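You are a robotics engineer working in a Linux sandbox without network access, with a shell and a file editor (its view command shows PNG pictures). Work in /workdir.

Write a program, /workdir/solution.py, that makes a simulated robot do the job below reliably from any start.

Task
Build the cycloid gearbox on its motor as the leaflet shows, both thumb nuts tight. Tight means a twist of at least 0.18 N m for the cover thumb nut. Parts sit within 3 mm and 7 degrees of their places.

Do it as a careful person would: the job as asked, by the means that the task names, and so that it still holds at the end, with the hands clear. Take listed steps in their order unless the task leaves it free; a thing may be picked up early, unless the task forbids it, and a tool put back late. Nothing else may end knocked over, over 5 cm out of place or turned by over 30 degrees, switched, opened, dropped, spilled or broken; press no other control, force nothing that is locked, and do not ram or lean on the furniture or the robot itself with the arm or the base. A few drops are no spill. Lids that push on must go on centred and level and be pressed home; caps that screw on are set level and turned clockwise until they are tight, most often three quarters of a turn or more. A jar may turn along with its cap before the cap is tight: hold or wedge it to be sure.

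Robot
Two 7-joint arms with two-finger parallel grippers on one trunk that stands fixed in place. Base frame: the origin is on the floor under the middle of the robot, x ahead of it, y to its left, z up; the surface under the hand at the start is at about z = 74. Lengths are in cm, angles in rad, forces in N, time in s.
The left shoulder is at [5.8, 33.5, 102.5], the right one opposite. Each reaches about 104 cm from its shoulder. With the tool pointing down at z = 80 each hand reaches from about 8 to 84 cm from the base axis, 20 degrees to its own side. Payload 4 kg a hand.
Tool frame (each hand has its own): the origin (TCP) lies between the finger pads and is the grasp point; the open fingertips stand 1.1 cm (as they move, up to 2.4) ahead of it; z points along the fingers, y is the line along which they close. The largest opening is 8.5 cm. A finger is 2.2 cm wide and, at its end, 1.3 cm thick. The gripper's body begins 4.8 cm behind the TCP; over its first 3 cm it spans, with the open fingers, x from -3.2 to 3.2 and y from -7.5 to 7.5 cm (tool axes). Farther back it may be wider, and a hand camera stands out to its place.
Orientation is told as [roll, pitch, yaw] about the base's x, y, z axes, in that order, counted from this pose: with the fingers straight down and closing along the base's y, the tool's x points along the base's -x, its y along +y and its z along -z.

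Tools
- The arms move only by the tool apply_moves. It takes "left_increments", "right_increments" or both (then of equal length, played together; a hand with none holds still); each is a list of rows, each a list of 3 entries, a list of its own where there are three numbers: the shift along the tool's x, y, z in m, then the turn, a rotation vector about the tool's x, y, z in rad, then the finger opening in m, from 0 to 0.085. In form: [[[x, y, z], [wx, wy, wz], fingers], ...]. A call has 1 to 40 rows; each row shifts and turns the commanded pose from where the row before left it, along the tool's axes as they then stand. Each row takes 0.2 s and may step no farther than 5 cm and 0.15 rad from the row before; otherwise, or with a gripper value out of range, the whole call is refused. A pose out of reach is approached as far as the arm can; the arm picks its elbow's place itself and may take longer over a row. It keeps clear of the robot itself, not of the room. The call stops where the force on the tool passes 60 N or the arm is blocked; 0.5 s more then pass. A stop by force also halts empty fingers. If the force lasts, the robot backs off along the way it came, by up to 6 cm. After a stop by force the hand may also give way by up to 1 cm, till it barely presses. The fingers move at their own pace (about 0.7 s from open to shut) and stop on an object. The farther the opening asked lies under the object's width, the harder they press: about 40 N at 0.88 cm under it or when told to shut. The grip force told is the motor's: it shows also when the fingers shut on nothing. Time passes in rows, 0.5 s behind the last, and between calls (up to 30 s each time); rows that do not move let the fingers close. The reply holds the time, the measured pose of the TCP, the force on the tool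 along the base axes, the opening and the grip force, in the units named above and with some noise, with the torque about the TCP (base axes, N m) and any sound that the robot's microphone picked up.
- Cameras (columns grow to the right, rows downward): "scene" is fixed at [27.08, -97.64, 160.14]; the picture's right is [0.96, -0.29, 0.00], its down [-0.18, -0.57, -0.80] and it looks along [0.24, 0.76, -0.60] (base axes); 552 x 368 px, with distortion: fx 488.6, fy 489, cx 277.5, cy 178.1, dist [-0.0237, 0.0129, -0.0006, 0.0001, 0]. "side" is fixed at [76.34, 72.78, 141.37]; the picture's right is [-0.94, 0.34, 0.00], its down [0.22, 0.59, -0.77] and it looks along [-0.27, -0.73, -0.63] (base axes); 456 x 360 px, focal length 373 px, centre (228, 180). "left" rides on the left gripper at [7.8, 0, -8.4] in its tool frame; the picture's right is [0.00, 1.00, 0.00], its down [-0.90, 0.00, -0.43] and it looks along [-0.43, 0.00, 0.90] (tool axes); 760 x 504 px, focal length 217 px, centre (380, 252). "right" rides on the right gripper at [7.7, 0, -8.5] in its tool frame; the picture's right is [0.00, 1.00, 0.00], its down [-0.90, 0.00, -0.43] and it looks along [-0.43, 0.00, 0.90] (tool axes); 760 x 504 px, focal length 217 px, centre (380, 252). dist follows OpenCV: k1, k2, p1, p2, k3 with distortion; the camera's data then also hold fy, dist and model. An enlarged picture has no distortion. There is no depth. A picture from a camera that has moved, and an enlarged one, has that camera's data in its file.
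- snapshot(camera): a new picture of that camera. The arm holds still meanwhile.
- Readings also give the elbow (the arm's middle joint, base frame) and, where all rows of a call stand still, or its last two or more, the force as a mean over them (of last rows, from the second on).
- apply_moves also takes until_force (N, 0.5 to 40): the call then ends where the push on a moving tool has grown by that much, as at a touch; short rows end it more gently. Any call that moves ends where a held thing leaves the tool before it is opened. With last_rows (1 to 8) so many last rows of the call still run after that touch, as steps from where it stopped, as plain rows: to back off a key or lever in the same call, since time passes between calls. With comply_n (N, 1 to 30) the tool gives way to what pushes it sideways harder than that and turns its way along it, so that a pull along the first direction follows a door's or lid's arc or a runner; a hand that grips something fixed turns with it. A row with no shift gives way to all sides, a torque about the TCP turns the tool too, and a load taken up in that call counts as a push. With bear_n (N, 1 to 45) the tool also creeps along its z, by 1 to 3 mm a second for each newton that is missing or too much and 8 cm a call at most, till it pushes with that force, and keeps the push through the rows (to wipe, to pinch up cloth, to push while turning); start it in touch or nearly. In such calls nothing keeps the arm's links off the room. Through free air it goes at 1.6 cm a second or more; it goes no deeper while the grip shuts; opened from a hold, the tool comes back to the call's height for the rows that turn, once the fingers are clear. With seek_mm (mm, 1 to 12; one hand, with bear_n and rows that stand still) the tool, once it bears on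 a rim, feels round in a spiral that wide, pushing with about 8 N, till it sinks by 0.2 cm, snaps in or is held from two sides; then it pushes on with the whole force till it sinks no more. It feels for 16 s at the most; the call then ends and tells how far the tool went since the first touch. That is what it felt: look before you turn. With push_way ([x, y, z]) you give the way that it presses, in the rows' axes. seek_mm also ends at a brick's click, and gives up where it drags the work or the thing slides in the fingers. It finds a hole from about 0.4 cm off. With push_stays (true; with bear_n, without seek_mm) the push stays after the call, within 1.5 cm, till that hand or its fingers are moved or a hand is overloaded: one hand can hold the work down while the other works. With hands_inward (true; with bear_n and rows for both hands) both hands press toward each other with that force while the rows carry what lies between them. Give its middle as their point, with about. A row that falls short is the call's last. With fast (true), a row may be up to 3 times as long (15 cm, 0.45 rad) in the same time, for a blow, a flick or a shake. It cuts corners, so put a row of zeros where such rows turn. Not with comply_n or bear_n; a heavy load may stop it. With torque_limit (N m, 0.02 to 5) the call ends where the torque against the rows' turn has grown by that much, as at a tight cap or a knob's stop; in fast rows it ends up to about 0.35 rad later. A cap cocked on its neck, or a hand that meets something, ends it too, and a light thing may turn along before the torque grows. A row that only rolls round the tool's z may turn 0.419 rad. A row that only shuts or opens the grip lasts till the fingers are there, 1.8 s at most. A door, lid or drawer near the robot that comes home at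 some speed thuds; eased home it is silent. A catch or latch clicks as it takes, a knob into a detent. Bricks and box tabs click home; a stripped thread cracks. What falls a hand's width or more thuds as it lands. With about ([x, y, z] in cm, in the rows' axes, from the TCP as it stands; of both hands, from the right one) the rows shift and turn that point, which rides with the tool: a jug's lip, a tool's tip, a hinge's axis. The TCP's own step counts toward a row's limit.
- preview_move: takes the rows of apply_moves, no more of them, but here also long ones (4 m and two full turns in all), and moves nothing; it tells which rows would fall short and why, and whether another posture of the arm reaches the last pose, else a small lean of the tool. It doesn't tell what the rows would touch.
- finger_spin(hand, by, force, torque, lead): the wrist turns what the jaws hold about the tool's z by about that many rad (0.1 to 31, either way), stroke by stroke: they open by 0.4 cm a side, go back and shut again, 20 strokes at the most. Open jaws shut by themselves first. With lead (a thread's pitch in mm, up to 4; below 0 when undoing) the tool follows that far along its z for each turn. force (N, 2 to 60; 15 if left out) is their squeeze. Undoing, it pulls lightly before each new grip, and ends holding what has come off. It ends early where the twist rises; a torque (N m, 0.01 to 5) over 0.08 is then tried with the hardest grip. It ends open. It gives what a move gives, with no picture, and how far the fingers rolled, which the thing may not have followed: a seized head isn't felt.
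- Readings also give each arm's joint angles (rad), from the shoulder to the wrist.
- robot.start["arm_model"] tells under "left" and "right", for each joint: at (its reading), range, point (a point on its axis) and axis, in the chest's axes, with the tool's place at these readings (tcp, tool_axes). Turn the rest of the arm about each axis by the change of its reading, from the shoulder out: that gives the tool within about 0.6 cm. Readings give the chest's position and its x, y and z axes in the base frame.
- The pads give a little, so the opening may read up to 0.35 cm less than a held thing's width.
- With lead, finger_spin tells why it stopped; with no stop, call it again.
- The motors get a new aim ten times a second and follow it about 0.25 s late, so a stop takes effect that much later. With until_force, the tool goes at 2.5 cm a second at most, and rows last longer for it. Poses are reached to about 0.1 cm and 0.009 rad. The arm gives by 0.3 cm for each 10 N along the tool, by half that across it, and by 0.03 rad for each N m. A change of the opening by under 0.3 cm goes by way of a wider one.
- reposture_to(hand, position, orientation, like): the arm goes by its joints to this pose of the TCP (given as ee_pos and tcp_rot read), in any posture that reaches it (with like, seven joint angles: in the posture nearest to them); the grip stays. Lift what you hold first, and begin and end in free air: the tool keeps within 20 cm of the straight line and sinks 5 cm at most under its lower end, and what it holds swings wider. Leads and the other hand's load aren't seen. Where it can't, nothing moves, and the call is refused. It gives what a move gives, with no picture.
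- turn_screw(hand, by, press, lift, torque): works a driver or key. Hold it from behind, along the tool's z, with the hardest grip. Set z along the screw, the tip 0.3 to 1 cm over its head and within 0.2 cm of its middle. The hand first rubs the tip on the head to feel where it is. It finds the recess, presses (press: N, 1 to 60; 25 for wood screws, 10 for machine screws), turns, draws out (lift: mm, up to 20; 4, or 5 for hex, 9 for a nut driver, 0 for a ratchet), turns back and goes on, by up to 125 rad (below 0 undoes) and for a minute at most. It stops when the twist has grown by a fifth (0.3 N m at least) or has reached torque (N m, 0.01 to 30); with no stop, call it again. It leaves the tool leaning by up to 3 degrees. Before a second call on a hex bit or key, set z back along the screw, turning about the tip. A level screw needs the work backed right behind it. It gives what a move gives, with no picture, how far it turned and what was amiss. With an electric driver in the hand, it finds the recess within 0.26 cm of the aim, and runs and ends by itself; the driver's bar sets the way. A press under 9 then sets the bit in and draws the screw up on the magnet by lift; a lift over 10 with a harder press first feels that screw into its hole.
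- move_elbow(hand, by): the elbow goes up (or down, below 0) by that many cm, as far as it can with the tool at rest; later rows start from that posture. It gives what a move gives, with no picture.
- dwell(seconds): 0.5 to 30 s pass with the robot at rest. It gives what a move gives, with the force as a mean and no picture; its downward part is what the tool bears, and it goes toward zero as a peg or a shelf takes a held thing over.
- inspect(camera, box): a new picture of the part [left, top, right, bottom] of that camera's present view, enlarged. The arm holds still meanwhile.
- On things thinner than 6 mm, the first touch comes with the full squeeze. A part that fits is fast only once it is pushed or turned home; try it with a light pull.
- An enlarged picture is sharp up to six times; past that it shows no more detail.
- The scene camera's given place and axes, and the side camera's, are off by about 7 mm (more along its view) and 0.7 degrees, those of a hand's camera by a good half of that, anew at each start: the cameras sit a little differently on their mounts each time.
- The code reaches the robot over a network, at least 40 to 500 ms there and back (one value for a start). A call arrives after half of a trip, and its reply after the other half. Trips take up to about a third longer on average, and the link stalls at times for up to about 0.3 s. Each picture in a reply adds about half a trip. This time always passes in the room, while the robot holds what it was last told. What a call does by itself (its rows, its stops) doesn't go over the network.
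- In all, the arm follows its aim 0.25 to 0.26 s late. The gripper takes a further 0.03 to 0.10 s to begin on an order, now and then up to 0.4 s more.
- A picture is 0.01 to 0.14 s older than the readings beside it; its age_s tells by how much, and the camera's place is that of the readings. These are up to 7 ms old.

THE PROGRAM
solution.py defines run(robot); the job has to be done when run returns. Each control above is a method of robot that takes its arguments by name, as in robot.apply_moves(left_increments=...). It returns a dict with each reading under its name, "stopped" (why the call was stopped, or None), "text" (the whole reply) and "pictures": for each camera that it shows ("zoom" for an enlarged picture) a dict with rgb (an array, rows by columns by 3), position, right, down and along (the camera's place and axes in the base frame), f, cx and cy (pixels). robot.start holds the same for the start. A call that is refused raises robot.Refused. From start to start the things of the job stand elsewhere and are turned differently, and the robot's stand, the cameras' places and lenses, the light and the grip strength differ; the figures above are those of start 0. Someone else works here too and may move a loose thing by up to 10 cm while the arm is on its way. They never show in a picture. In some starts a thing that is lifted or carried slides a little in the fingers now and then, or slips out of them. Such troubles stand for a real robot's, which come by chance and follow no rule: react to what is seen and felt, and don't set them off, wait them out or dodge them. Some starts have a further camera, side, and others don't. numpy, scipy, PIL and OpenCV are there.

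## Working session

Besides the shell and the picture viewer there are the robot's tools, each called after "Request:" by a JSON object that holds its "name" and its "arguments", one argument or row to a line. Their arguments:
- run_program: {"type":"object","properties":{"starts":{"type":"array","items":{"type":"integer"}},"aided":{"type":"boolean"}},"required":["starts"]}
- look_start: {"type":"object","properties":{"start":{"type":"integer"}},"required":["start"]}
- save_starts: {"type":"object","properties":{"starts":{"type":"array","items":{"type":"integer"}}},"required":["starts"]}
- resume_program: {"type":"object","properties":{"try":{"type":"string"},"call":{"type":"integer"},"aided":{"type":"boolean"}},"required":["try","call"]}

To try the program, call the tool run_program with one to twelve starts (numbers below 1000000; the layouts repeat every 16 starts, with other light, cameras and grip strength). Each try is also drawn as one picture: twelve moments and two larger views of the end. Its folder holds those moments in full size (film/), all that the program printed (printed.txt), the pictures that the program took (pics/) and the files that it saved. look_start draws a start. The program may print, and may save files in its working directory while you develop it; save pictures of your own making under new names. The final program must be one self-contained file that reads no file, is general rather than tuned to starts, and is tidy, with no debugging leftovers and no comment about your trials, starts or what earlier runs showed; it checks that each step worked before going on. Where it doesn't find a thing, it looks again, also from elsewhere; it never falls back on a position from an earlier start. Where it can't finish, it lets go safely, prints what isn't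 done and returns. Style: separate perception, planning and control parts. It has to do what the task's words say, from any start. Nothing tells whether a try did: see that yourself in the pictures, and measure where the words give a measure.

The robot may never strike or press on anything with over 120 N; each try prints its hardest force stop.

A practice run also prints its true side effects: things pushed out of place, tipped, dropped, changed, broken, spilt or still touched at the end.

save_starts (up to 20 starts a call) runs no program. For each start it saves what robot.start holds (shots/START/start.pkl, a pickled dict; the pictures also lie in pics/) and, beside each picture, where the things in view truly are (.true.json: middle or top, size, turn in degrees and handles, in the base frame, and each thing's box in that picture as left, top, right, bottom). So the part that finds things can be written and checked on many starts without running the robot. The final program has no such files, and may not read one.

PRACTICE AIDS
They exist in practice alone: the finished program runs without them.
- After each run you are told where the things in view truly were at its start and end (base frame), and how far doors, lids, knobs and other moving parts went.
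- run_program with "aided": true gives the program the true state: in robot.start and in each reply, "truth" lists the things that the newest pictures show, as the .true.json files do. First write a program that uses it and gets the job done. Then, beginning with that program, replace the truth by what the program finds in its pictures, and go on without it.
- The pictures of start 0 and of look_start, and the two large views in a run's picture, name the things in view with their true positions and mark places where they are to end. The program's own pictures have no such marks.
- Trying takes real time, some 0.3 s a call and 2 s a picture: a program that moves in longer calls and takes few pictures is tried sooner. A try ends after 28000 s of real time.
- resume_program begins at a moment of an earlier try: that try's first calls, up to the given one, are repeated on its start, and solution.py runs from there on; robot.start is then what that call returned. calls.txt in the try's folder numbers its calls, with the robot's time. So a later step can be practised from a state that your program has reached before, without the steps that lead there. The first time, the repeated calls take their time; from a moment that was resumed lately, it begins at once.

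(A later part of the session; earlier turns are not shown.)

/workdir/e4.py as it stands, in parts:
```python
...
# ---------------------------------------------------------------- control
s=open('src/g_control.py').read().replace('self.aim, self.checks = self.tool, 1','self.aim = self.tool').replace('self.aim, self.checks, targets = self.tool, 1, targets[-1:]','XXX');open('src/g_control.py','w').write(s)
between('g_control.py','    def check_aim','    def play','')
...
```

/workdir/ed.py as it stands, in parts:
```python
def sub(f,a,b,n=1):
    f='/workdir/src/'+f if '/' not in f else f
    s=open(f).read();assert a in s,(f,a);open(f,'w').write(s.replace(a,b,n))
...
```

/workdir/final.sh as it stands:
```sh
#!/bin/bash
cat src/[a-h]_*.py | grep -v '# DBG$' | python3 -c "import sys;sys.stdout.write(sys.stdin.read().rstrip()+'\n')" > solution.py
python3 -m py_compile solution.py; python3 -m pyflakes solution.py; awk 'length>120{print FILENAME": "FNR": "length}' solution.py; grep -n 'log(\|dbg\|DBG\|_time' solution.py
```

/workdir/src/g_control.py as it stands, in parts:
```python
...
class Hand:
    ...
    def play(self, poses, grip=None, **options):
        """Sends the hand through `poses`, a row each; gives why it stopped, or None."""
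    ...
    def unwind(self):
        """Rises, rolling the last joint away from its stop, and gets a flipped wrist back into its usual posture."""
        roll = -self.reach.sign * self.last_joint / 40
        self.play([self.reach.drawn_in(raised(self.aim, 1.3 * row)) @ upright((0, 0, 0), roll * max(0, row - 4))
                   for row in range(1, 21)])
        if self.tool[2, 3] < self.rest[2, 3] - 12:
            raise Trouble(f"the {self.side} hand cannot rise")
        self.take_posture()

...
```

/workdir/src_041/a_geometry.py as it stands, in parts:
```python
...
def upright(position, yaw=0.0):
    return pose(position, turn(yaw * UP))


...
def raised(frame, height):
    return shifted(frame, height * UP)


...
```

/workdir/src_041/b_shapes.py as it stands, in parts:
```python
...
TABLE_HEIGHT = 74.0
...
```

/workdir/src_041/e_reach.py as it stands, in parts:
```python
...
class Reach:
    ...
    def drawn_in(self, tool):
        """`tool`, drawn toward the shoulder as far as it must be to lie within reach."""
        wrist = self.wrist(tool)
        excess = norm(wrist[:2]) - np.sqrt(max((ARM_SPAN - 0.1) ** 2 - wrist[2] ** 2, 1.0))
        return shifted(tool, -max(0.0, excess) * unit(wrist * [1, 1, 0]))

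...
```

```bash
cd /workdir; cat runs/042_start37/replies.txt; cat runs/042_start37/log.txt | head -5
```

```text
[1] apply_moves {'right_increments': 20}
clock: 448.9
left_ee_pos: [36.04, 42.03, 107.88]
left_tcp_rot: [0.002, -0.002, 3.14]
left_contact_force: [0.5, -0.1, -0.7]
left_wrist_torque: [0.03, 0.0, -0.01]
left_opening: 8.54
left_grip_force: 0.0
left_joint angles: [-0.138, 0.009, 0.161, 1.745, -0.002, 1.391, 0.302]
left_elbow: [6.51, 33.82, 144.63]
right_ee_pos: [66.91, -18.9, 89.12]
right_tcp_rot: [0.014, 0.002, 2.859]
right_contact_force: [0.1, 0.3, -0.1]
right_wrist_torque: [0.01, 0.0, -0.01]
right_opening: 8.52
right_grip_force: 0.1
right_joint angles: [0.686, 1.349, 1.798, 1.005, 1.658, -1.876, -3.063]
right_elbow: [38.6, -7.93, 111.12]
right hand out of reach, approached as far as the arm can: row 1 (row 1: joint 7 at its end (1 is at the shoulder); short by 0.6 cm and 0.0 rad)
right joints allow a turn about the tool's z of: [0.0, -6.109]
chest position: [0.02, -0.01, 102.48]
chest axes: [[1.0, 0.0, 0.0], [0.0, 1.0, 0.0], [0.0, 0.0, 1.0]]
[0] TROUBLE x [ 66.92 -18.99  88.36] 8.52
```

```bash
cd /workdir; python3 - <<'E'
from ed import sub
g='src/g_control.py'
sub(g,'''        roll = -self.reach.sign * self.last_joint / 40
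        self.play([self.reach.drawn_in(raised(self.aim, 1.3 * row)) @ upright((0, 0, 0), roll * max(0, row - 4))
                   for row in range(1, 21)])
        if self.tool[2, 3] < self.rest[2, 3] - 12:
''','''        roll = -self.reach.sign * self.last_joint / 50
        self.play([self.reach.drawn_in(raised(self.aim, 1.5 * row)) @ upright((0, 0, 0), roll * row)
                   for row in range(1, 16)])
        self.aim = self.tool
        if self.tool[2, 3] < TABLE_HEIGHT + 20:
''')
E
./mk.sh probe_flip.py
```

```text
(no output)
```

Request:
{"name": "resume_program", "arguments": {
  "try": "041_start37",
  "call": 170
}}

```text
start 37: the program ran to its end; ended at 599 s after 30 calls; force stops 0; side effects: none; picture: runs/043_start37/film.png
truly, at the start (base frame, cm): yellow cam middle [79.6, 24.3, 74.6], turned -90.0 degrees; orange lobed disc middle [55.3, 16.1, 74.5], turned 106.0 degrees; green cam middle [76.8, 13.6, 74.6], turned 143.0 degrees; blue lobed disc middle [67.2, 14.6, 74.5], turned -59.0 degrees; ring roller middle [61.1, -30.2, 76.9], turned -94.0 degrees; ring roller middle [60.8, -34.4, 76.9], turned -94.0 degrees; ring roller middle [60.5, -38.6, 76.9], turned -94.0 degrees; ring roller middle [60.2, -42.8, 76.9], turned -94.0 degrees; ring roller middle [66.1, -30.6, 76.9], turned -94.0 degrees; ring roller middle [65.8, -34.8, 76.9], turned -94.0 degrees; ring roller middle [65.5, -39.0, 76.9], turned -94.0 degrees; ring roller middle [65.2, -43.1, 76.9], turned -94.0 degrees; output flange middle [58.5, 0.8, 76.9], turned 49.0 degrees; ball bearing middle [71.6, 22.4, 74.5], turned 19.0 degrees; gearbox cover middle [76.6, -8.9, 74.9], turned 67.0 degrees; cover thumb nut middle [73.5, 5.7, 74.7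], turned -43.0 degrees
truly, at the end (base frame, cm): yellow cam middle [79.6, 24.3, 74.6], turned -90.0 degrees; orange lobed disc middle [55.3, 16.1, 74.5], turned 106.0 degrees; green cam middle [76.8, 13.6, 74.6], turned 143.0 degrees; blue lobed disc middle [68.4, 13.5, 74.5], turned -55.0 degrees; ring roller middle [61.1, -30.2, 76.9], turned -94.0 degrees; ring roller middle [60.8, -34.4, 76.9], turned -94.0 degrees; ring roller middle [60.5, -38.6, 76.9], turned -94.0 degrees; ring roller middle [60.2, -42.8, 76.9], turned -94.0 degrees; ring roller middle [66.1, -30.6, 76.9], turned -94.0 degrees; ring roller middle [65.8, -34.8, 76.9], turned -94.0 degrees; ring roller middle [65.5, -39.0, 76.9], turned -94.0 degrees; ring roller middle [65.2, -43.1, 76.9], turned -94.0 degrees; output flange middle [58.5, 0.7, 76.9], turned 49.0 degrees; ball bearing middle [68.4, 13.6, 76.3], turned -82.0 degrees; gearbox cover middle [72.9, -12.2, 75.4], turned 114.0 degrees; cover thumb nut middle [73.5, 5.7, 74.7], turned -43.0 degrees
start [0.688, 1.361, 1.796, 1.018, 1.651, -1.868, -3.058] [ 66.9 -19.   88.4] True None
recovered [0.026, 0.002, 0.323, 1.749, 0.002, 1.393, 0.297] [ 36. -42. 108.] False None
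tilted [-0.159, 0.997, -0.11, 1.426, -1.735, 1.155, 1.103] [ 76.2 -11.3  98.2] False None
down [-0.04, 0.894, 0.597, 0.969, -0.466, 1.389, 0.447] [ 66.2 -49.9  91.8] False None
next [0.681, 0.806, 0.895, 1.304, -0.621, 1.316, -0.937] [ 60.1 -20.1  92.1] False None
tilted [1.225, 1.414, 1.422, 1.916, -0.11, -0.304, -0.009] [ 73.9 -24.3  98.1] False None
down [-0.229, 0.855, 0.113, 0.944, -0.084, 1.349, 0.244] [ 66. -50.  92.] False None
next [0.424, 0.691, 0.351, 1.304, -0.241, 1.183, -1.201] [ 60.  -20.   91.9] False None
tilted [-1.051, 1.51, -1.436, 1.721, 0.162, -0.105, 1.431] [ 76.5 -34.4  98.2] False None
down [-0.326, 0.862, -0.117, 0.935, 0.094, 1.346, 0.148] [ 66.1 -50.2  92.1] False None
next [0.302, 0.686, 0.131, 1.279, -0.096, 1.183, -1.307] [ 60.1 -19.9  92. ] False None
tilted [1.346, 1.548, 1.564, 1.838, 0.464, -0.251, -1.73] [ 73.9 -15.2  98. ] False None
down [-0.461, 0.906, -0.475, 0.918, 0.38, 1.391, 0.003] [ 66.  -50.2  92.2] False None
next [0.103, 0.698, -0.251, 1.286, 0.178, 1.173, -1.511] [ 60.  -19.8  92. ] False None
tilted [-0.822, 1.122, -0.972, 1.981, 0.695, -0.656, -0.422] [ 71.7 -25.   97.8] False None
down [-0.593, 1.012, -0.925, 0.918, 0.749, 1.489, -0.18] [ 66.  -49.9  92.1] False None
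next [-0.031, 0.744, -0.511, 1.271, 0.361, 1.218, -1.634] [ 60.  -20.   92.1] False None
tilted [0.503, 0.997, 0.07, 1.435, 1.763, 1.185, -1.553] [ 79.1 -28.1  97.9] False None
down [-0.508, 0.92, -0.593, 0.942, 0.464, 1.391, -0.054] [ 65.8 -49.9  92. ] False None
next [0.047, 0.714, -0.356, 1.281, 0.253, 1.189, -1.559] [ 60.  -20.   91.9] False None
tilted [-0.525, 1.148, -0.866, 1.6, 0.885, -0.531, -0.084] [ 81.6 -16.7  97.9] False None
down [-0.62, 1.042, -1.026, 0.929, 0.838, 1.511, -0.209] [ 66.  -50.1  92. ] False None
next [-0.099, 0.784, -0.663, 1.258, 0.473, 1.253, -1.702] [ 60.2 -20.   92.1] False None
tilted [0.442, 0.841, -0.209, 1.941, 2.475, 1.244, -2.257] [ 71.9 -10.6  98.1] False None
down [0.04, 0.953, 0.859, 0.956, 2.47, -1.473, -2.59] [ 66.1 -50.3  92. ] True None
next [0.342, 0.682, 0.199, 1.285, -0.138, 1.189, -1.278] [ 60.  -20.   92.3] False None
end [-0.141, 0.007, 0.155, 1.744, 0.0, 1.391, 0.298] [ 36.1 -42.  108. ] False None
```

```bash
cd /workdir; ./final.sh; wc solution.py; sed -n 95,366p solution.py
```

```text
411:            logs = np.log(cv2.GaussianBlur(self.rgb.astype(np.float32), (0, 0), 0.8) + level)
  2138  12851 106705 solution.py
# ======================================================================================
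# The kit: sizes and shapes. A part's frame lies under its middle, z up.
# ======================================================================================

TABLE_HEIGHT = 74.0
ECCENTRICITY = 0.2
LOBE_PITCH = TAU / 7
ROLLER_RING = 3.3
PIN_RING = 1.84
POST_OFFSET = 6.4
PLATE_HEIGHT = 6.2
POST_TOP = 3.75
STUD_TOP = 5.35
SHAFT_TOP = 3.0
ROLLER_LENGTH = 4.6
ROLLER_DEPTH = 1.0
BOARD_TOP = 0.8
RACK_TOP = 1.8
RACK_FLOOR = 0.6
RACK_SLOTS = np.array([[x, y, RACK_FLOOR] for x in (-6.3, -2.1, 2.1, 6.3) for y in (-2.5, 2.5)])


def finger_tip(opening):
    """How far the fingertips stand ahead of the TCP."""
    return np.sqrt(5.7 ** 2 - (opening / 2 - 0.55) ** 2) - 3.3


class Shape:
    """The edges by which a thing is recognised, and the cylinders of it that hide edges."""

    def __init__(self, middle):
        self.middle = np.array([0, 0, middle], float)
        self.loops, self.shafts, self.solids = [], [], []

    def loop(self, points, outward, slopes=(0, 90), polar=0, skyline=False):
        """A level edge between two faces that slope toward `outward` by `slopes` degrees.

        `polar` is 1 where the outward side is the brighter one, -1 where it is the darker.
        A `skyline` edge counts only where it stands against the background."""
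        faces = [np.sin(a) * outward + np.cos(a) * UP for a in np.radians(slopes)]
        self.loops.append((points, outward, faces, polar, skyline))
        return self

    def rim(self, radius, height, slopes=(0, 90), polar=0, at=(0, 0), count=None, skyline=False):
        outward = ring(1.0, count or int(np.clip(40 * radius, 16, 64)))
        return self.loop(radius * outward + [at[0], at[1], height], outward, slopes, polar, skyline)

    def hole(self, radius, height, polar=1, at=(0, 0), count=None):
        return self.rim(radius, height, (0, -90), polar, at, count)

    def contour(self, points, height, slopes=(0, 90), polar=0):
        """A closed edge through `points`, which run anticlockwise."""
        along = unit(np.roll(points, -1, 0) - np.roll(points, 1, 0))
        return self.loop(points + height * UP, np.cross(along, UP), slopes, polar)

    def solid(self, radius, low, high, at=(0, 0)):
        self.solids.append((np.array(at[:2], float), radius, low, high))
        return self

    def shaft(self, radius, low, high, at=(0, 0), count=10):
        """A cylinder that is recognised by its two sides."""
        self.shafts.append((np.array([at[0], at[1], 0.0]), radius, np.linspace(low, high, count)))
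        return self

    def hides(self, points, eye):
        hidden = np.zeros(len(points), bool)
        rays = eye - points
        for at, radius, low, high in self.solids:
            rise = np.where(np.abs(rays[:, 2]) < 1e-6, 1e-6, rays[:, 2])
            ends = np.sort(np.clip((np.array([low + 0.02, high - 0.02]) - points[:, 2:]) / rise[:, None], 0, 1))
            start, run = points[:, :2] - at, rays[:, :2]
            nearest = np.clip(-np.sum(start * run, 1) / np.maximum(np.sum(run * run, 1), 1e-9), *ends.T)
            hidden |= (ends[:, 1] > ends[:, 0]) & (norm(start + nearest[:, None] * run) < radius - 0.02)
        return hidden

    def edges_from(self, eye):
        """The points, tangents, outward sides and polarities of the edges that face `eye`."""
        found = []
        for points, outward, faces, polar, skyline in self.loops:
            facing = np.sum(np.array(faces) * unit(eye - points), -1)
            seen = (facing.max(0) > 0.08) & ((facing.min(0) < 0.05) | (not skyline))
            found.append((points[seen], np.cross(UP, outward[seen]), outward[seen], np.full(seen.sum(), polar)))
        for at, radius, heights in self.shafts:
            offset = (eye - at)[:2]
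            half = np.arccos(min(1.0, radius / max(norm(offset), 1e-6)))
            outward = np.repeat(heading(np.arctan2(offset[1], offset[0]) + np.array([-half, half])), len(heights), 0)
            points = at + radius * outward + np.tile(heights, 2)[:, None] * UP
            found.append((points, np.tile(UP, (len(points), 1)), outward, np.zeros(len(points), int)))
        columns = [np.concatenate(column) for column in zip(*found)]
        seen = ~self.hides(columns[0], eye)
        return [column[seen] for column in columns]


def cam_shape(bore):
    """The flat of the bore, and the black mark beside it, lie toward +x."""
    shape = Shape(1.2).solid(1.1, 0, 1.1)
    shape.rim(0.985, 1.2, (0, 45)).rim(1.1, 1.06, (45, 90)).rim(1.33, 0.1, (0, 90))
    arc = heading(np.linspace(0.9, TAU - 0.9, 20))
    shape.loop(0.47 * arc + [bore, 0, 1.2], arc, (0, -90), 0)
    mark = np.array([1.06 * bore + 0.54, 0, 1.21])
    for outward, half, across, count in ((0, 0.09, 0.2, 12), (np.pi, 0.09, 0.2, 12),
                                         (np.pi / 2, 0.24, 0.04, 4), (-np.pi / 2, 0.24, 0.04, 4)):
        line = np.linspace(-across, across, count)[:, None] * heading(outward + np.pi / 2)
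        shape.loop(mark + half * heading(outward) + line, np.tile(heading(outward), (count, 1)), (0, 0), 1)
    return shape


def disc_shape(lobe_at_hole):
    """One of the seven holes lies toward +x."""
    angles = np.arange(126) * TAU / 126
    sign = 1 if lobe_at_hole else -1
    path = ROLLER_RING * heading(angles) + sign * ECCENTRICITY * heading(8 * angles)
    along = unit(np.roll(path, -1, 0) - np.roll(path, 1, 0))
    shape = Shape(1.0).contour(path - 0.545 * np.cross(along, UP), 1.0).hole(1.13, 1.0, 0)
    for at in ring(PIN_RING, 7):
        shape.hole(0.45, 1.0, 0, at)
    return shape


def rhombus(end, side):
    """The outline of the housing's plate and of the cover: long along x."""
    slope = np.arccos((side - end) / POST_OFFSET)
    tip = np.array([POST_OFFSET, 0, 0])
    quarter = np.vstack([tip + end * heading(np.linspace(0, slope, 5)[:-1] + slope / 8),
                         np.linspace(tip + end * heading(slope), side * heading(slope), 14)[1:-1],
                         side * heading(np.linspace(slope, np.pi / 2, 8)[:-1])])
    half = np.vstack([quarter, quarter[::-1] * [-1, 1, 1]])
    return np.vstack([half, -half])


def housing_shape(outline=False):
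    """Its frame lies on the plate at the motor's shaft; x points along the posts, as the shaft's flat does."""
    shape = Shape(0.0).solid(0.45, 0, SHAFT_TOP)
    if outline:
        shape.contour(rhombus(1.2, 4.3), 0.0)
    for at in ring(ROLLER_RING, 8):
        shape.hole(0.53, 0.0, 1, at, 24)
    for side in (-1, 1):
        shape.solid(0.85, 0, POST_TOP, (side * POST_OFFSET, 0)).solid(0.35, 0, STUD_TOP, (side * POST_OFFSET, 0))
    return shape


def shaft_back():
    """The arc of the shaft's end that lies opposite its flat."""
    outward = heading(np.pi + np.linspace(-0.5, 0.5, 12))
    return Shape(SHAFT_TOP).loop(0.38 * outward + 2.9 * UP, outward)


def cover_shape():
    shape = Shape(0.7).solid(2.2, 0, 1.8).contour(rhombus(1.2, 4.3), 0.7).rim(2.2, 1.8).hole(1.28, 1.8, 0)
    for side in (-1, 1):
        shape.hole(0.34, 0.7, 0, (side * POST_OFFSET, 0), 24)
    return shape


def flange_shape():
    shape = Shape(2.45).solid(2.39, 2.0, 2.45).solid(0.83, 2.45, 5.65).shaft(0.84, 3.0, 5.5)
    shape.rim(2.39, 2.45).rim(2.39, 2.02, (90, 180)).rim(1.08, 2.65, (0, 90))
    return shape.rim(0.83, 5.66, (45, 90), count=64, skyline=True).rim(0.7, 5.8, (0, 45), count=64, skyline=True)


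def flange_pins():
    """One of the seven pins lies toward +x; from above, only the tips of the nearest ones show."""
    shape = Shape(1.0).solid(2.45, 1.95, 2.5)
    for at in ring(PIN_RING, 7):
        shape.shaft(0.2, 0.15, 1.9, at, 36).rim(0.19, 0.08, (90, 150), at=at, count=24).solid(0.19, 0.1, 2.0, at)
    return shape


def bearing_shape():
    return Shape(1.0).rim(1.75, 1.0).rim(1.48, 1.0, (0, 0), 1).rim(1.13, 1.0, (0, 0), -1).hole(0.87, 1.0, 0)


def nut_shape():
    return Shape(1.5).rim(1.36, 1.5).rim(0.47, 1.52, (0, 0), -1, count=32).hole(0.32, 1.48, 1, count=24)


def roller_top():
    return Shape(ROLLER_LENGTH).solid(0.5, 0.3, 4.3).rim(0.375, ROLLER_LENGTH, (0, 45), count=32)


def roller_foot():
    return Shape(0.0).solid(0.45, 0.12, 4.5).rim(0.45, 0.12, (90, 135), count=64)


def tumbled_shape(cylinders):
    """The edges of a stack of cylinders (radius, low, high) that may lie any way up."""
    shape = Shape(max(high for _, _, high in cylinders) / 2)
    for radius, low, high in cylinders:
        shape.solid(radius, low, high).rim(radius, high).rim(radius, low, (90, 180))
        if high - low > 0.6:
            shape.shaft(radius, low + 0.15, high - 0.15, count=int(6 * (high - low)))
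    return shape


Grip = collections.namedtuple("Grip", "width lengthwise low high")


class Kind:
    """A sort of part. `body` lists its cylinders as (x, radius, low, high); it looks the same after a
    turn by `period`. The fingers take it by its `width`, with their tips `tip` over its foot."""

    def __init__(self, name, colour, shape, body, period, width, tip):
        self.name, self.colour, self.shape, self.body = name, colour, shape, body
        self.period, self.width, self.tip = period, width, tip
        self.height = max(high for _, _, _, high in body)
        self.radius = max(abs(x) + radius for x, radius, _, _ in body)
        self.tumbled, self.most_lean, self.rests, self.grips = shape, 0.8, (), []

    def topples(self, cylinders, most_lean, rests, end_to_end=True):
        """Marks a part that can fall over; it is stood up again by way of the leans in `rests`.

        It is then held across one of its `cylinders`, the first if possible, or else from end to end."""
        self.tumbled, self.most_lean, self.rests = tumbled_shape(cylinders), most_lean, rests
        self.grips = [Grip(2 * radius, False, low, high) for radius, low, high in cylinders]
        self.grips += [Grip(self.height, True, self.height / 2, self.height / 2)] * end_to_end

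    def skin(self):
        """Points on the faces of its body, and the normals there."""
        points, normals, outward = [], [], ring(1.0, 16)
        for x, radius, low, high in self.body:
            points += [0.7 * radius * outward + (x, 0, z) for z in (low, high)]
            points += [radius * outward + (x, 0, z) for z in np.linspace(low, high, 5)]
            normals += [np.tile(-UP, (16, 1)), np.tile(UP, (16, 1))] + 5 * [outward]
        return np.vstack(points), np.vstack(normals)

    def surround(self, border):
        """Points that enclose it, in its frame."""
        return np.vstack([ring(self.radius + border, 12) + z * UP for z in (0, self.height)])

    def resting(self, lean):
        """Its pose when it leans toward +x and touches the level 0, with its middle over the origin."""
        rotation = turn((0, lean, 0))
        return pose((-np.sin(lean) * self.height / 2, 0, -(self.skin[0] @ rotation[2]).min()), rotation)

    def yaws(self, step):
        """Turns that cover all ways in which it can stand."""
        return np.linspace(0, self.period, max(1, int(round(self.period / step))), endpoint=False)


def rhombus_body(low, high):
    return [(x, 4.3 - 3.1 * abs(x) / POST_OFFSET, low, high) for x in np.linspace(-POST_OFFSET, POST_OFFSET, 7)]


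CAM_BODY = [(0, 1.1, 0, 1.2), (0, 1.3, 0, 0.15)]
FLANGE_BODY = [(0, 2.05, 0, 2.0), (0, 2.4, 2.0, 2.45), (0, 0.85, 2.45, 5.8)]
YELLOW_CAM = Kind("yellow cam", "yellow", cam_shape(-ECCENTRICITY), CAM_BODY, TAU, 2.2, 0.35)
GREEN_CAM = Kind("green cam", "green", cam_shape(ECCENTRICITY), CAM_BODY, TAU, 2.2, 0.35)
ORANGE_DISC = Kind("orange disc", "orange", disc_shape(True), [(0, 2.95, 0, 1)], LOBE_PITCH, 5.6, 0.25)
BLUE_DISC = Kind("blue disc", "blue", disc_shape(False), [(0, 2.95, 0, 1)], LOBE_PITCH, 5.6, 0.25)
ROLLER = Kind("roller", "grey", roller_top(), [(0, 0.5, 0, ROLLER_LENGTH)], 0, 1.0, 3.75)
FLANGE = Kind("flange", "red", flange_shape(), FLANGE_BODY, LOBE_PITCH, 1.66, 3.6)
BEARING = Kind("bearing", "grey", bearing_shape(), [(0, 1.75, 0, 1)], 0, 3.5, 0.3)
COVER = Kind("cover", "grey", cover_shape(), rhombus_body(0, 0.7) + [(0, 2.2, 0.7, 1.8)], np.pi, 4.35, 1.0)
NUT = Kind("thumb nut", "grey", nut_shape(), [(0, 1.4, 0, 1.5)], 0, 2.75, 0.3)
HOUSING = Kind("housing", "grey", housing_shape(True), rhombus_body(-PLATE_HEIGHT, 0) + [(0, 0.4, 0, SHAFT_TOP)]
               + [(x, radius, 0, top) for x in (-POST_OFFSET, POST_OFFSET)
                  for radius, top in ((0.8, POST_TOP), (0.5, STUD_TOP))], np.pi, 0, 0)
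FLANGE_PINS, ROLLER_FOOT, SHAFT_BACK, NUT_HUB = flange_pins(), roller_foot(), shaft_back(), Shape(1.5).rim(0.8, 1.5)
CAMS, DISCS = (YELLOW_CAM, GREEN_CAM), (ORANGE_DISC, BLUE_DISC)
for cam in CAMS:
    cam.topples([(1.1, 0.12, 1.17), (1.33, 0, 0.12)], np.pi, (0.3, 1.78))
ROLLER.topples([(0.5, 0.04, ROLLER_LENGTH - 0.04)], np.pi / 2, (0, np.pi / 2))
FLANGE.topples([(0.84, 2.65, 5.75), (2.39, 2.0, 2.45)], 2.2, (0, 1.41, 1.99), end_to_end=False)
BEARING.topples([(1.75, 0, 1)], np.pi / 2, (0.2, np.pi / 2))
BEARING.tumbled.loops += BEARING.shape.loops[1:]
NUT.topples([(1.37, 0.3, 1.5), (0.8, 0, 0.3)], np.pi, (0, np.pi / 2))
KIT = [YELLOW_CAM, ORANGE_DISC, GREEN_CAM, BLUE_DISC] + 8 * [ROLLER] + [FLANGE, BEARING, COVER, NUT, NUT]
# ======================================================================================
python3.13: No module named pyflakes
```

```bash
cd /workdir; sed -n 366,712p solution.py
```

```text
# ======================================================================================
# Perception: pictures, and fitting the edges of a known shape to them
# ======================================================================================

class View:
    """A picture and its camera. `mount` is the camera's offset from its stated place."""

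    def __init__(self, picture, mount=np.zeros(6), tool=None):
        self.rgb = picture["rgb"]
        self.focal = picture["f"]
        self.centre = np.array([picture["cx"], picture["cy"]]) - 0.5
        self.stated = stated_camera(picture)
        self.tool = tool
        self.remount(mount)
        self._tones = None

    def remount(self, mount):
        self.camera = self.stated @ pose(mount[:3], turn(mount[3:]))
        self.eye = self.camera[:3, 3]
        return self

    def project(self, points):
        local = (np.asarray(points, float) - self.eye) @ self.camera[:3, :3]
        return self.centre + self.focal * local[..., :2] / np.maximum(local[..., 2:], 1e-3)

    def rays(self, pixels):
        flat = (np.asarray(pixels, float) - self.centre) / self.focal
        return np.concatenate([flat, np.ones_like(flat[..., :1])], -1) @ self.camera[:3, :3].T

    def on_level(self, pixels, height):
        rays = self.rays(pixels)
        return self.eye + rays * (height - self.eye[2]) / np.minimum(rays[..., 2:], -1e-3)

    def cm_per_pixel(self, point):
        return ((point - self.eye) @ self.camera[:3, 2]) / self.focal

    def shows(self, pixels, border=2):
        size = np.array(self.rgb.shape[1::-1])
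        return np.all((pixels >= border) & (pixels < size - border), axis=-1)

    @property
    def tones(self):
        """Log brightness, red over green and blue over green; their steps ignore the light."""
        if self._tones is None:
            level = 0.15 * float(np.median(self.rgb)) + 5
            logs = np.log(cv2.GaussianBlur(self.rgb.astype(np.float32), (0, 0), 0.8) + level)
            red, green, blue = cv2.split(logs)
            self._tones = cv2.merge([(red + green + blue) / 3, red - green, blue - green])
        return self._tones


def stated_camera(picture):
    u, _, v = np.linalg.svd(np.array([picture["right"], picture["down"], picture["along"]]).T)
    return pose(picture["position"], u @ v)


def sample(image, pixels):
    pixels = np.asarray(pixels, np.float32)
    return cv2.remap(image, pixels[..., 0], pixels[..., 1], cv2.INTER_LINEAR,
                     borderMode=cv2.BORDER_REPLICATE)


class Outline:
    """The edges of a shape that a view can show with the shape at a given pose."""

    def __init__(self, view, shape, frame, grip=None, screens=()):
        eye = carry(inverse(frame), view.eye)
        points, tangents, sides, polar = shape.edges_from(eye)
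        world = carry(frame, points)
        pixels = view.project(world)
        keep = view.shows(pixels, 4)
        if grip is not None:
            keep &= ~behind_fingers(view, world, grip)
        for screen, place in screens:
            back = inverse(place)
            keep &= ~screen.hides(carry(back, world), carry(back, view.eye))
        along = unit(view.project(carry(frame, points + 0.01 * tangents)) - pixels)
        normals = np.stack([along[:, 1], -along[:, 0]], 1)
        outward = view.project(carry(frame, points + 0.01 * sides)) - pixels
        normals *= np.where(np.sum(outward * normals, 1) < 0, -1, 1)[:, None]
        self.view = view
        self.points, self.pixels, self.normals, self.polar = points[keep], pixels[keep], normals[keep], polar[keep]
        self.found = self.weights = None

    def lock_on(self, reach):
        """Finds the picture's edge across each point, within `reach` pixels."""
        steps = np.arange(-np.ceil(reach) - 1, np.ceil(reach) + 1.01, 0.5)
        lines = self.pixels[:, None] + steps[None, :, None] * self.normals[:, None]
        slope = 2 * np.gradient(sample(self.view.tones, lines), axis=1)
        polar = self.polar[:, None]
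        strength = np.where(polar == 0, norm(slope), np.maximum(slope[..., 0] * polar, 0))
        peak = np.zeros_like(strength, bool)
        peak[:, 1:-1] = (strength[:, 1:-1] >= strength[:, :-2]) & (strength[:, 1:-1] > strength[:, 2:])
        appeal = np.sqrt(strength) * peak * np.exp(-0.5 * (steps / reach) ** 2)
        best = np.clip(appeal.argmax(1), 1, len(steps) - 2)
        rows = np.arange(len(best))
        before, top, after = (strength[rows, best + k] for k in (-1, 0, 1))
        fraction = np.clip(0.5 * (before - after) / np.minimum(before - 2 * top + after, -1e-6), -1, 1)
        self.found = self.pixels + (steps[best] + 0.5 * fraction)[:, None] * self.normals
        self.weights = np.clip((top * peak[rows, best] - 0.008) / 0.025, 0, 1)
        return self

    def misses(self, frame):
        return np.sum((self.view.project(carry(frame, self.points)) - self.found) * self.normals, 1)


def behind_fingers(view, points, grip):
    """Which points the fingers of the camera's own hand hide, at the opening `grip`."""
    back = inverse(view.tool)
    eye, local = carry(back, view.eye), carry(back, points)
    path = local[:, None] + np.linspace(0.005, 0.6, 60)[None, :, None] * (eye - local)[:, None]
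    x, y, z = np.abs(path[..., 0]), np.abs(path[..., 1]) - grip / 2, path[..., 2] - finger_tip(grip)
    finger = (x < 1.2) & (y > -0.05) & (y < 1.45) & (z < 0.1) & (z > -3.7)
    knuckle = (x < 2.1) & (y > -0.3) & (y < 3.4) & (z <= -3.5)
    body = (x < 3.3) & (path[..., 2] < -4.6)
    return np.any(finger | knuckle | body, axis=1)


class Slider:
    """Scores outlines that lie among `pixels` at every shift across the picture of up to `radius`."""

    def __init__(self, view, pixels, resolution, radius, grain):
        self.low = np.maximum(pixels.min(0) - radius / resolution - 8, 0).astype(int)
        high = (pixels.max(0) + radius / resolution + 9).astype(int)
        self.scale = min(1.0, resolution / grain)
        self.span = int(np.ceil(radius * self.scale / resolution))
        tones = cv2.resize(view.tones[self.low[1]:high[1], self.low[0]:high[0]], None, fx=self.scale, fy=self.scale,
                           interpolation=cv2.INTER_AREA)
        self.down, self.across = np.gradient(cv2.GaussianBlur(tones, (0, 0), 0.8), axis=(0, 1))
        self.layers = {}

    def layer(self, direction, polar):
        if (direction, polar) not in self.layers:
            cos, sin = np.float32(heading(direction * TAU / 16)[:2])
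            slope, skew = cos * self.across + sin * self.down, sin * self.across - cos * self.down
            strength = (norm(slope) if polar == 0 else slope[..., 0] * polar) - 0.5 * norm(skew)
            self.layers[direction, polar] = np.pad(strength / (np.abs(strength) + 0.04), self.span)
        return self.layers[direction, polar]

    def scores(self, outline):
        size = 2 * self.span + 1
        spots = np.round((outline.pixels - self.low + 0.5) * self.scale - 0.5).astype(int)
        spots = np.clip(spots, 0, np.array(self.down.shape[1::-1]) - 1)
        directions = np.round(np.arctan2(*outline.normals.T[::-1]) * 16 / TAU).astype(int) % 16
        total = np.zeros((size, size), np.float32)
        for (u, v), direction, polar in zip(spots.tolist(), directions.tolist(), outline.polar.tolist()):
            total += self.layer(direction, polar)[v:v + size, u:u + size]
        return total

    def cells(self, shifts):
        """The rows and columns of the scores for shifts given in pixels."""
        return tuple(np.clip(np.round(shifts * self.scale).astype(int) + self.span, 0, 2 * self.span).T[::-1])


def search(view, shape, frames, radius, grain=0.05, grip=None, screens=()):
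    """Slides each of `frames` across the picture by up to `radius`; gives (score, pose), best first."""
    outlines = [(frame, Outline(view, shape, frame, grip, screens)) for frame in frames]
    outlines = [(frame, outline) for frame, outline in outlines if len(outline.points) >= 8]
    if not outlines:
        return []
    pixels = [outline.pixels for _, outline in outlines]
    slider = Slider(view, np.vstack(pixels), view.cm_per_pixel(carry(frames[0], shape.middle)), radius, grain)
    results = []
    for frame, outline in outlines:
        total = slider.scores(outline) / max(len(outline.points), 0.8 * max(map(len, pixels)))
        v, u = np.unravel_index(total.argmax(), total.shape)
        anchor = carry(frame, shape.middle)
        pixel = view.project(anchor) + (np.array([u, v]) - slider.span) / slider.scale
        results.append((float(total[v, u]), shifted(frame, view.on_level(pixel, anchor[2]) - anchor)))
    return sorted(results, key=lambda result: -result[0])


def refine(views, shape, frame, spread, reaches=(0.12, 0.06, 0.035), grip=None, screens=(), prior=None,
           axes=np.eye(3)):
    """Fits the pose to the edges in `views`; gives it and the share of edges that agree with it.

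    `spread` tells how far the pose may lie from `prior`: three shifts, then three turns, along `axes`."""
    prior = frame if prior is None else prior
    pivot = carry(prior, shape.middle)
    spread = np.maximum(spread, 1e-4)

    def placed(values):
        change = values * spread
        return pose(pivot + axes @ change[:3], turn(axes @ change[3:])) @ shifted(prior, -pivot)

    offsets = np.array([carry(frame, shape.middle) - pivot, turn_vector(frame[:3, :3] @ prior[:3, :3].T)])
    values = np.where(spread > 1e-4, (offsets @ axes).ravel() / spread, 0)
    outlines = []
    for reach in (*reaches, reaches[-1]):
        outlines = [Outline(view, shape, placed(values), grip, screens) for view in views]
        outlines = [outline.lock_on(max(1.5, reach / outline.view.cm_per_pixel(pivot)))
                    for outline in outlines if len(outline.points) >= 8]
        if not outlines:
            return frame, 0.0

        def costs(change):
            trial = values + change
            terms = [trial]
            for outline in outlines:
                width = max(0.6, 0.25 * reach / outline.view.cm_per_pixel(pivot))
                miss = outline.misses(placed(trial)) / width
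                terms.append(0.7 * outline.weights * np.sign(miss) * np.sqrt(np.log1p(miss ** 2)))
            return np.concatenate(terms)

        values = values + least_squares(costs, np.zeros(6), method="lm", max_nfev=80, xtol=1e-4, ftol=1e-4).x
    frame = placed(values)
    agree = [(np.abs(outline.misses(frame)) < max(1.0, 0.02 / outline.view.cm_per_pixel(pivot)))
             & (outline.weights > 0.3) for outline in outlines]
    return frame, float(np.mean(np.concatenate(agree)))


def calibrate(views, shape, frame):
    """Fits the camera's mount and the pose of a level shape to many views of it.

    Gives both, and the typical miss in pixels."""
    outlines = []
    for view in views:
        for _, start in search(view, shape, [frame], 2.0):
            fitted, agreement = refine([view], shape, start, (0.5, 0.5, 0.5, 0, 0, 0.04), (0.2, 0.1, 0.05))
            if agreement > 0.3:
                outlines.append(Outline(view, shape, fitted).lock_on(2.5))
    if len(outlines) < 5:
        return np.zeros(6), frame, np.inf

    def misses(values):
        for outline in outlines:
            outline.view.remount(values[:6])
        terms = [outline.weights * outline.misses(upright(values[6:9], values[9])) for outline in outlines]
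        return np.concatenate(terms + [values[:6] / np.repeat([1.0, 0.015], 3)])

    values = np.r_[np.zeros(6), frame[:3, 3], yaw_of(frame)]
    for width in (5.0, 0.7):
        values = least_squares(misses, values, loss="soft_l1", f_scale=width, x_scale="jac").x
    return values[:6], upright(values[6:9], values[9]), float(np.median(np.abs(misses(values))))


def edge_strengths(view, shape, frame, grip=None):
    """How well the picture shows each point on the edges of a shape at just this pose."""
    outline = Outline(view, shape, frame, grip)
    if len(outline.points) < 8:
        return np.zeros(8)
    across, along = (norm(np.subtract(*sample(view.tones, [outline.pixels + step, outline.pixels - step])))
                     for step in (1.5 * outline.normals, 1.5 * outline.normals[:, ::-1] * [1, -1]))
    strength = across - 0.5 * along
    return strength / (np.abs(strength) + 0.1)


def edge_score(view, shape, frame, grip):
    return float(edge_strengths(view, shape, frame, grip).mean())


def fit_flat(views, housing):
    """Turns the pose of the housing so that its x points the way of the shaft's flat."""
    return max((housing, housing @ upright((0, 0, 0), np.pi)),
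               key=lambda frame: sum(edge_score(view, SHAFT_BACK, frame, None) for view in views))


def fit_pins(view, frame, grip):
    """Turns the pose of the flange so that its pins lie where the picture shows them."""
    turns = FLANGE.yaws(0.01)
    scores = np.array([edge_score(view, FLANGE_PINS, frame @ upright((0, 0, 0), yaw), grip) for yaw in turns])
    scores += 0.6 * (np.roll(scores, 1) + np.roll(scores, -1))
    return frame @ upright((0, 0, 0), wrap(turns[scores.argmax()], LOBE_PITCH))


def finger_middle(view, grip):
    """Where along the tool's y the picture shows the middle between the fingers."""
    across = np.arange(-190, 191) * 0.01
    points = [[(1.1, y, finger_tip(grip) - back) for y in across + np.sign(across) * (grip / 2 - 0.25)]
              for back in np.linspace(0.3, 2.0, 16)]
    brightness = sample(view.tones[..., 0], view.project(carry(view.tool, points)))
    edges = np.sqrt(np.median(np.abs(np.gradient(brightness, axis=1)), 0)) * (np.abs(across) > 0.045)
    edges -= edges.mean()
    return 0.005 * (np.convolve(edges, edges)[330:431].argmax() - 50)


def greyness(view, frame):
    """By how much the top of a roller at `frame` is greyer than the rest of the picture."""
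    blue_over_red = view.tones[..., 2] - view.tones[..., 1]
    spots = view.project(carry(frame, ring(0.2, 8) + ROLLER_LENGTH * UP))
    return np.median(sample(blue_over_red, spots[None])) - np.median(blue_over_red[::4, ::4])


def fit_standing(view, kind, frame, radius, grip, screens=()):
    """The score and the pose of an upright part within `radius` of `frame`."""
    keyed = kind.period > 0 and kind is not FLANGE
    turns = wrap(kind.yaws(0.1 / kind.radius), kind.period) if keyed else [0.0]
    frames = [frame @ upright((0, 0, 0), yaw) for yaw in turns]
    if kind is ROLLER and radius > 0.6:
        steps = np.arange(0.3 - radius, radius, 0.6)
        results = search(view, kind.shape, [shifted(frame, (x, y, 0)) for x in steps for y in steps], 0.4, grip=grip)
        results = ((score, found) for score, found in results if greyness(view, found) > 0.12
                   and not behind_fingers(view, carry(found, [kind.shape.middle]), grip)[0])
    else:
        results = iter(search(view, kind.shape, frames, radius, grip=grip, screens=screens))
    for score, found in results:
        found = refine([view], kind.shape, found, (0.3, 0.3, 0, 0, 0, 0.1 * keyed), grip=grip, screens=screens)[0]
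        rescored = search(view, kind.shape, [found], 0.05, grip=grip, screens=screens)
        return max([score] + [best for best, _ in rescored]), found
    return 0.0, frame


def fit_roller_in_hand(view, frame, grip):
    """Finds each end of the roller along the pads; the foot is likelier where it hangs as it did."""
    across = np.cross(view.tool[:3, 1], frame[:3, 2])
    shifts = np.arange(-50, 51) * 0.02

    def end(shape, expected, doubt):
        scores = np.array([edge_score(view, shape, shifted(frame, shift * across), grip) for shift in shifts])
        best = (scores - doubt * (1 - np.exp(-((shifts - expected) / 0.12) ** 2))).argmax()
        near = np.maximum(scores - 0.7 * scores[best], 1e-6) * (np.abs(shifts - shifts[best]) < 0.05)
        return scores[best], np.average(shifts, weights=near)

    score, top = end(ROLLER.shape, 0.0, 0.05)
    clarity, foot = end(ROLLER_FOOT, top, 0.22)
    foot = top + (foot - top) * np.clip((clarity - 0.15) / 0.15, 0, 1)
    swing = turn(np.cross(frame[:3, 2], across) * (top - foot) / ROLLER_LENGTH)
    return score, pose(frame[:3, 3] + foot * across, swing @ frame[:3, :3])


def fit_in_hand(view, kind, frame, grip):
    """The score and the pose of a part that sits between the fingers about at `frame`.

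    It may have slid along the pads or turned; a tall part may also have swung about the line of closing."""
    axes = view.tool[:3, :3]
    if kind not in DISCS:
        off_middle = carry(inverse(view.tool), carry(frame, kind.tip * UP))[1] - finger_middle(view, grip)
        frame = shifted(frame, -off_middle * axes[:, 1])
    if kind is ROLLER:
        return fit_roller_in_hand(view, frame, grip)
    pivot, tall = carry(frame, kind.shape.middle), kind is FLANGE
    keyed = kind.period > 0 and not tall
    swings = np.arange(-3, 4) * 0.04 if tall else [0.0]
    spins = np.arange(-3, 4) * 0.08 / kind.radius if keyed else [0.0]
    frames = [pose(pivot + slide * axes[:, 0], turn(swing * axes[:, 1]) @ turn(spin * frame[:3, 2]))
              @ shifted(frame, -pivot) for slide in np.arange(-2, 3) * 0.25 for swing in swings for spin in spins]
    score, found = (search(view, kind.shape, frames, 0.14, grip=grip) + [(0.0, frame)])[0]
    level = turn(np.cross(axes[:, 2], -frame[:3, 2])) @ axes
    spread = (0.3, 0.3, 0, 0, 0.1 * tall, 0.1 * keyed)
    found = refine([view], kind.shape, found, spread, grip=grip, prior=frame, axes=level)[0]
    return score, fit_pins(view, found, grip) if kind is FLANGE else found


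# ======================================================================================
# Perception: finding the things on the bench
# ======================================================================================
```

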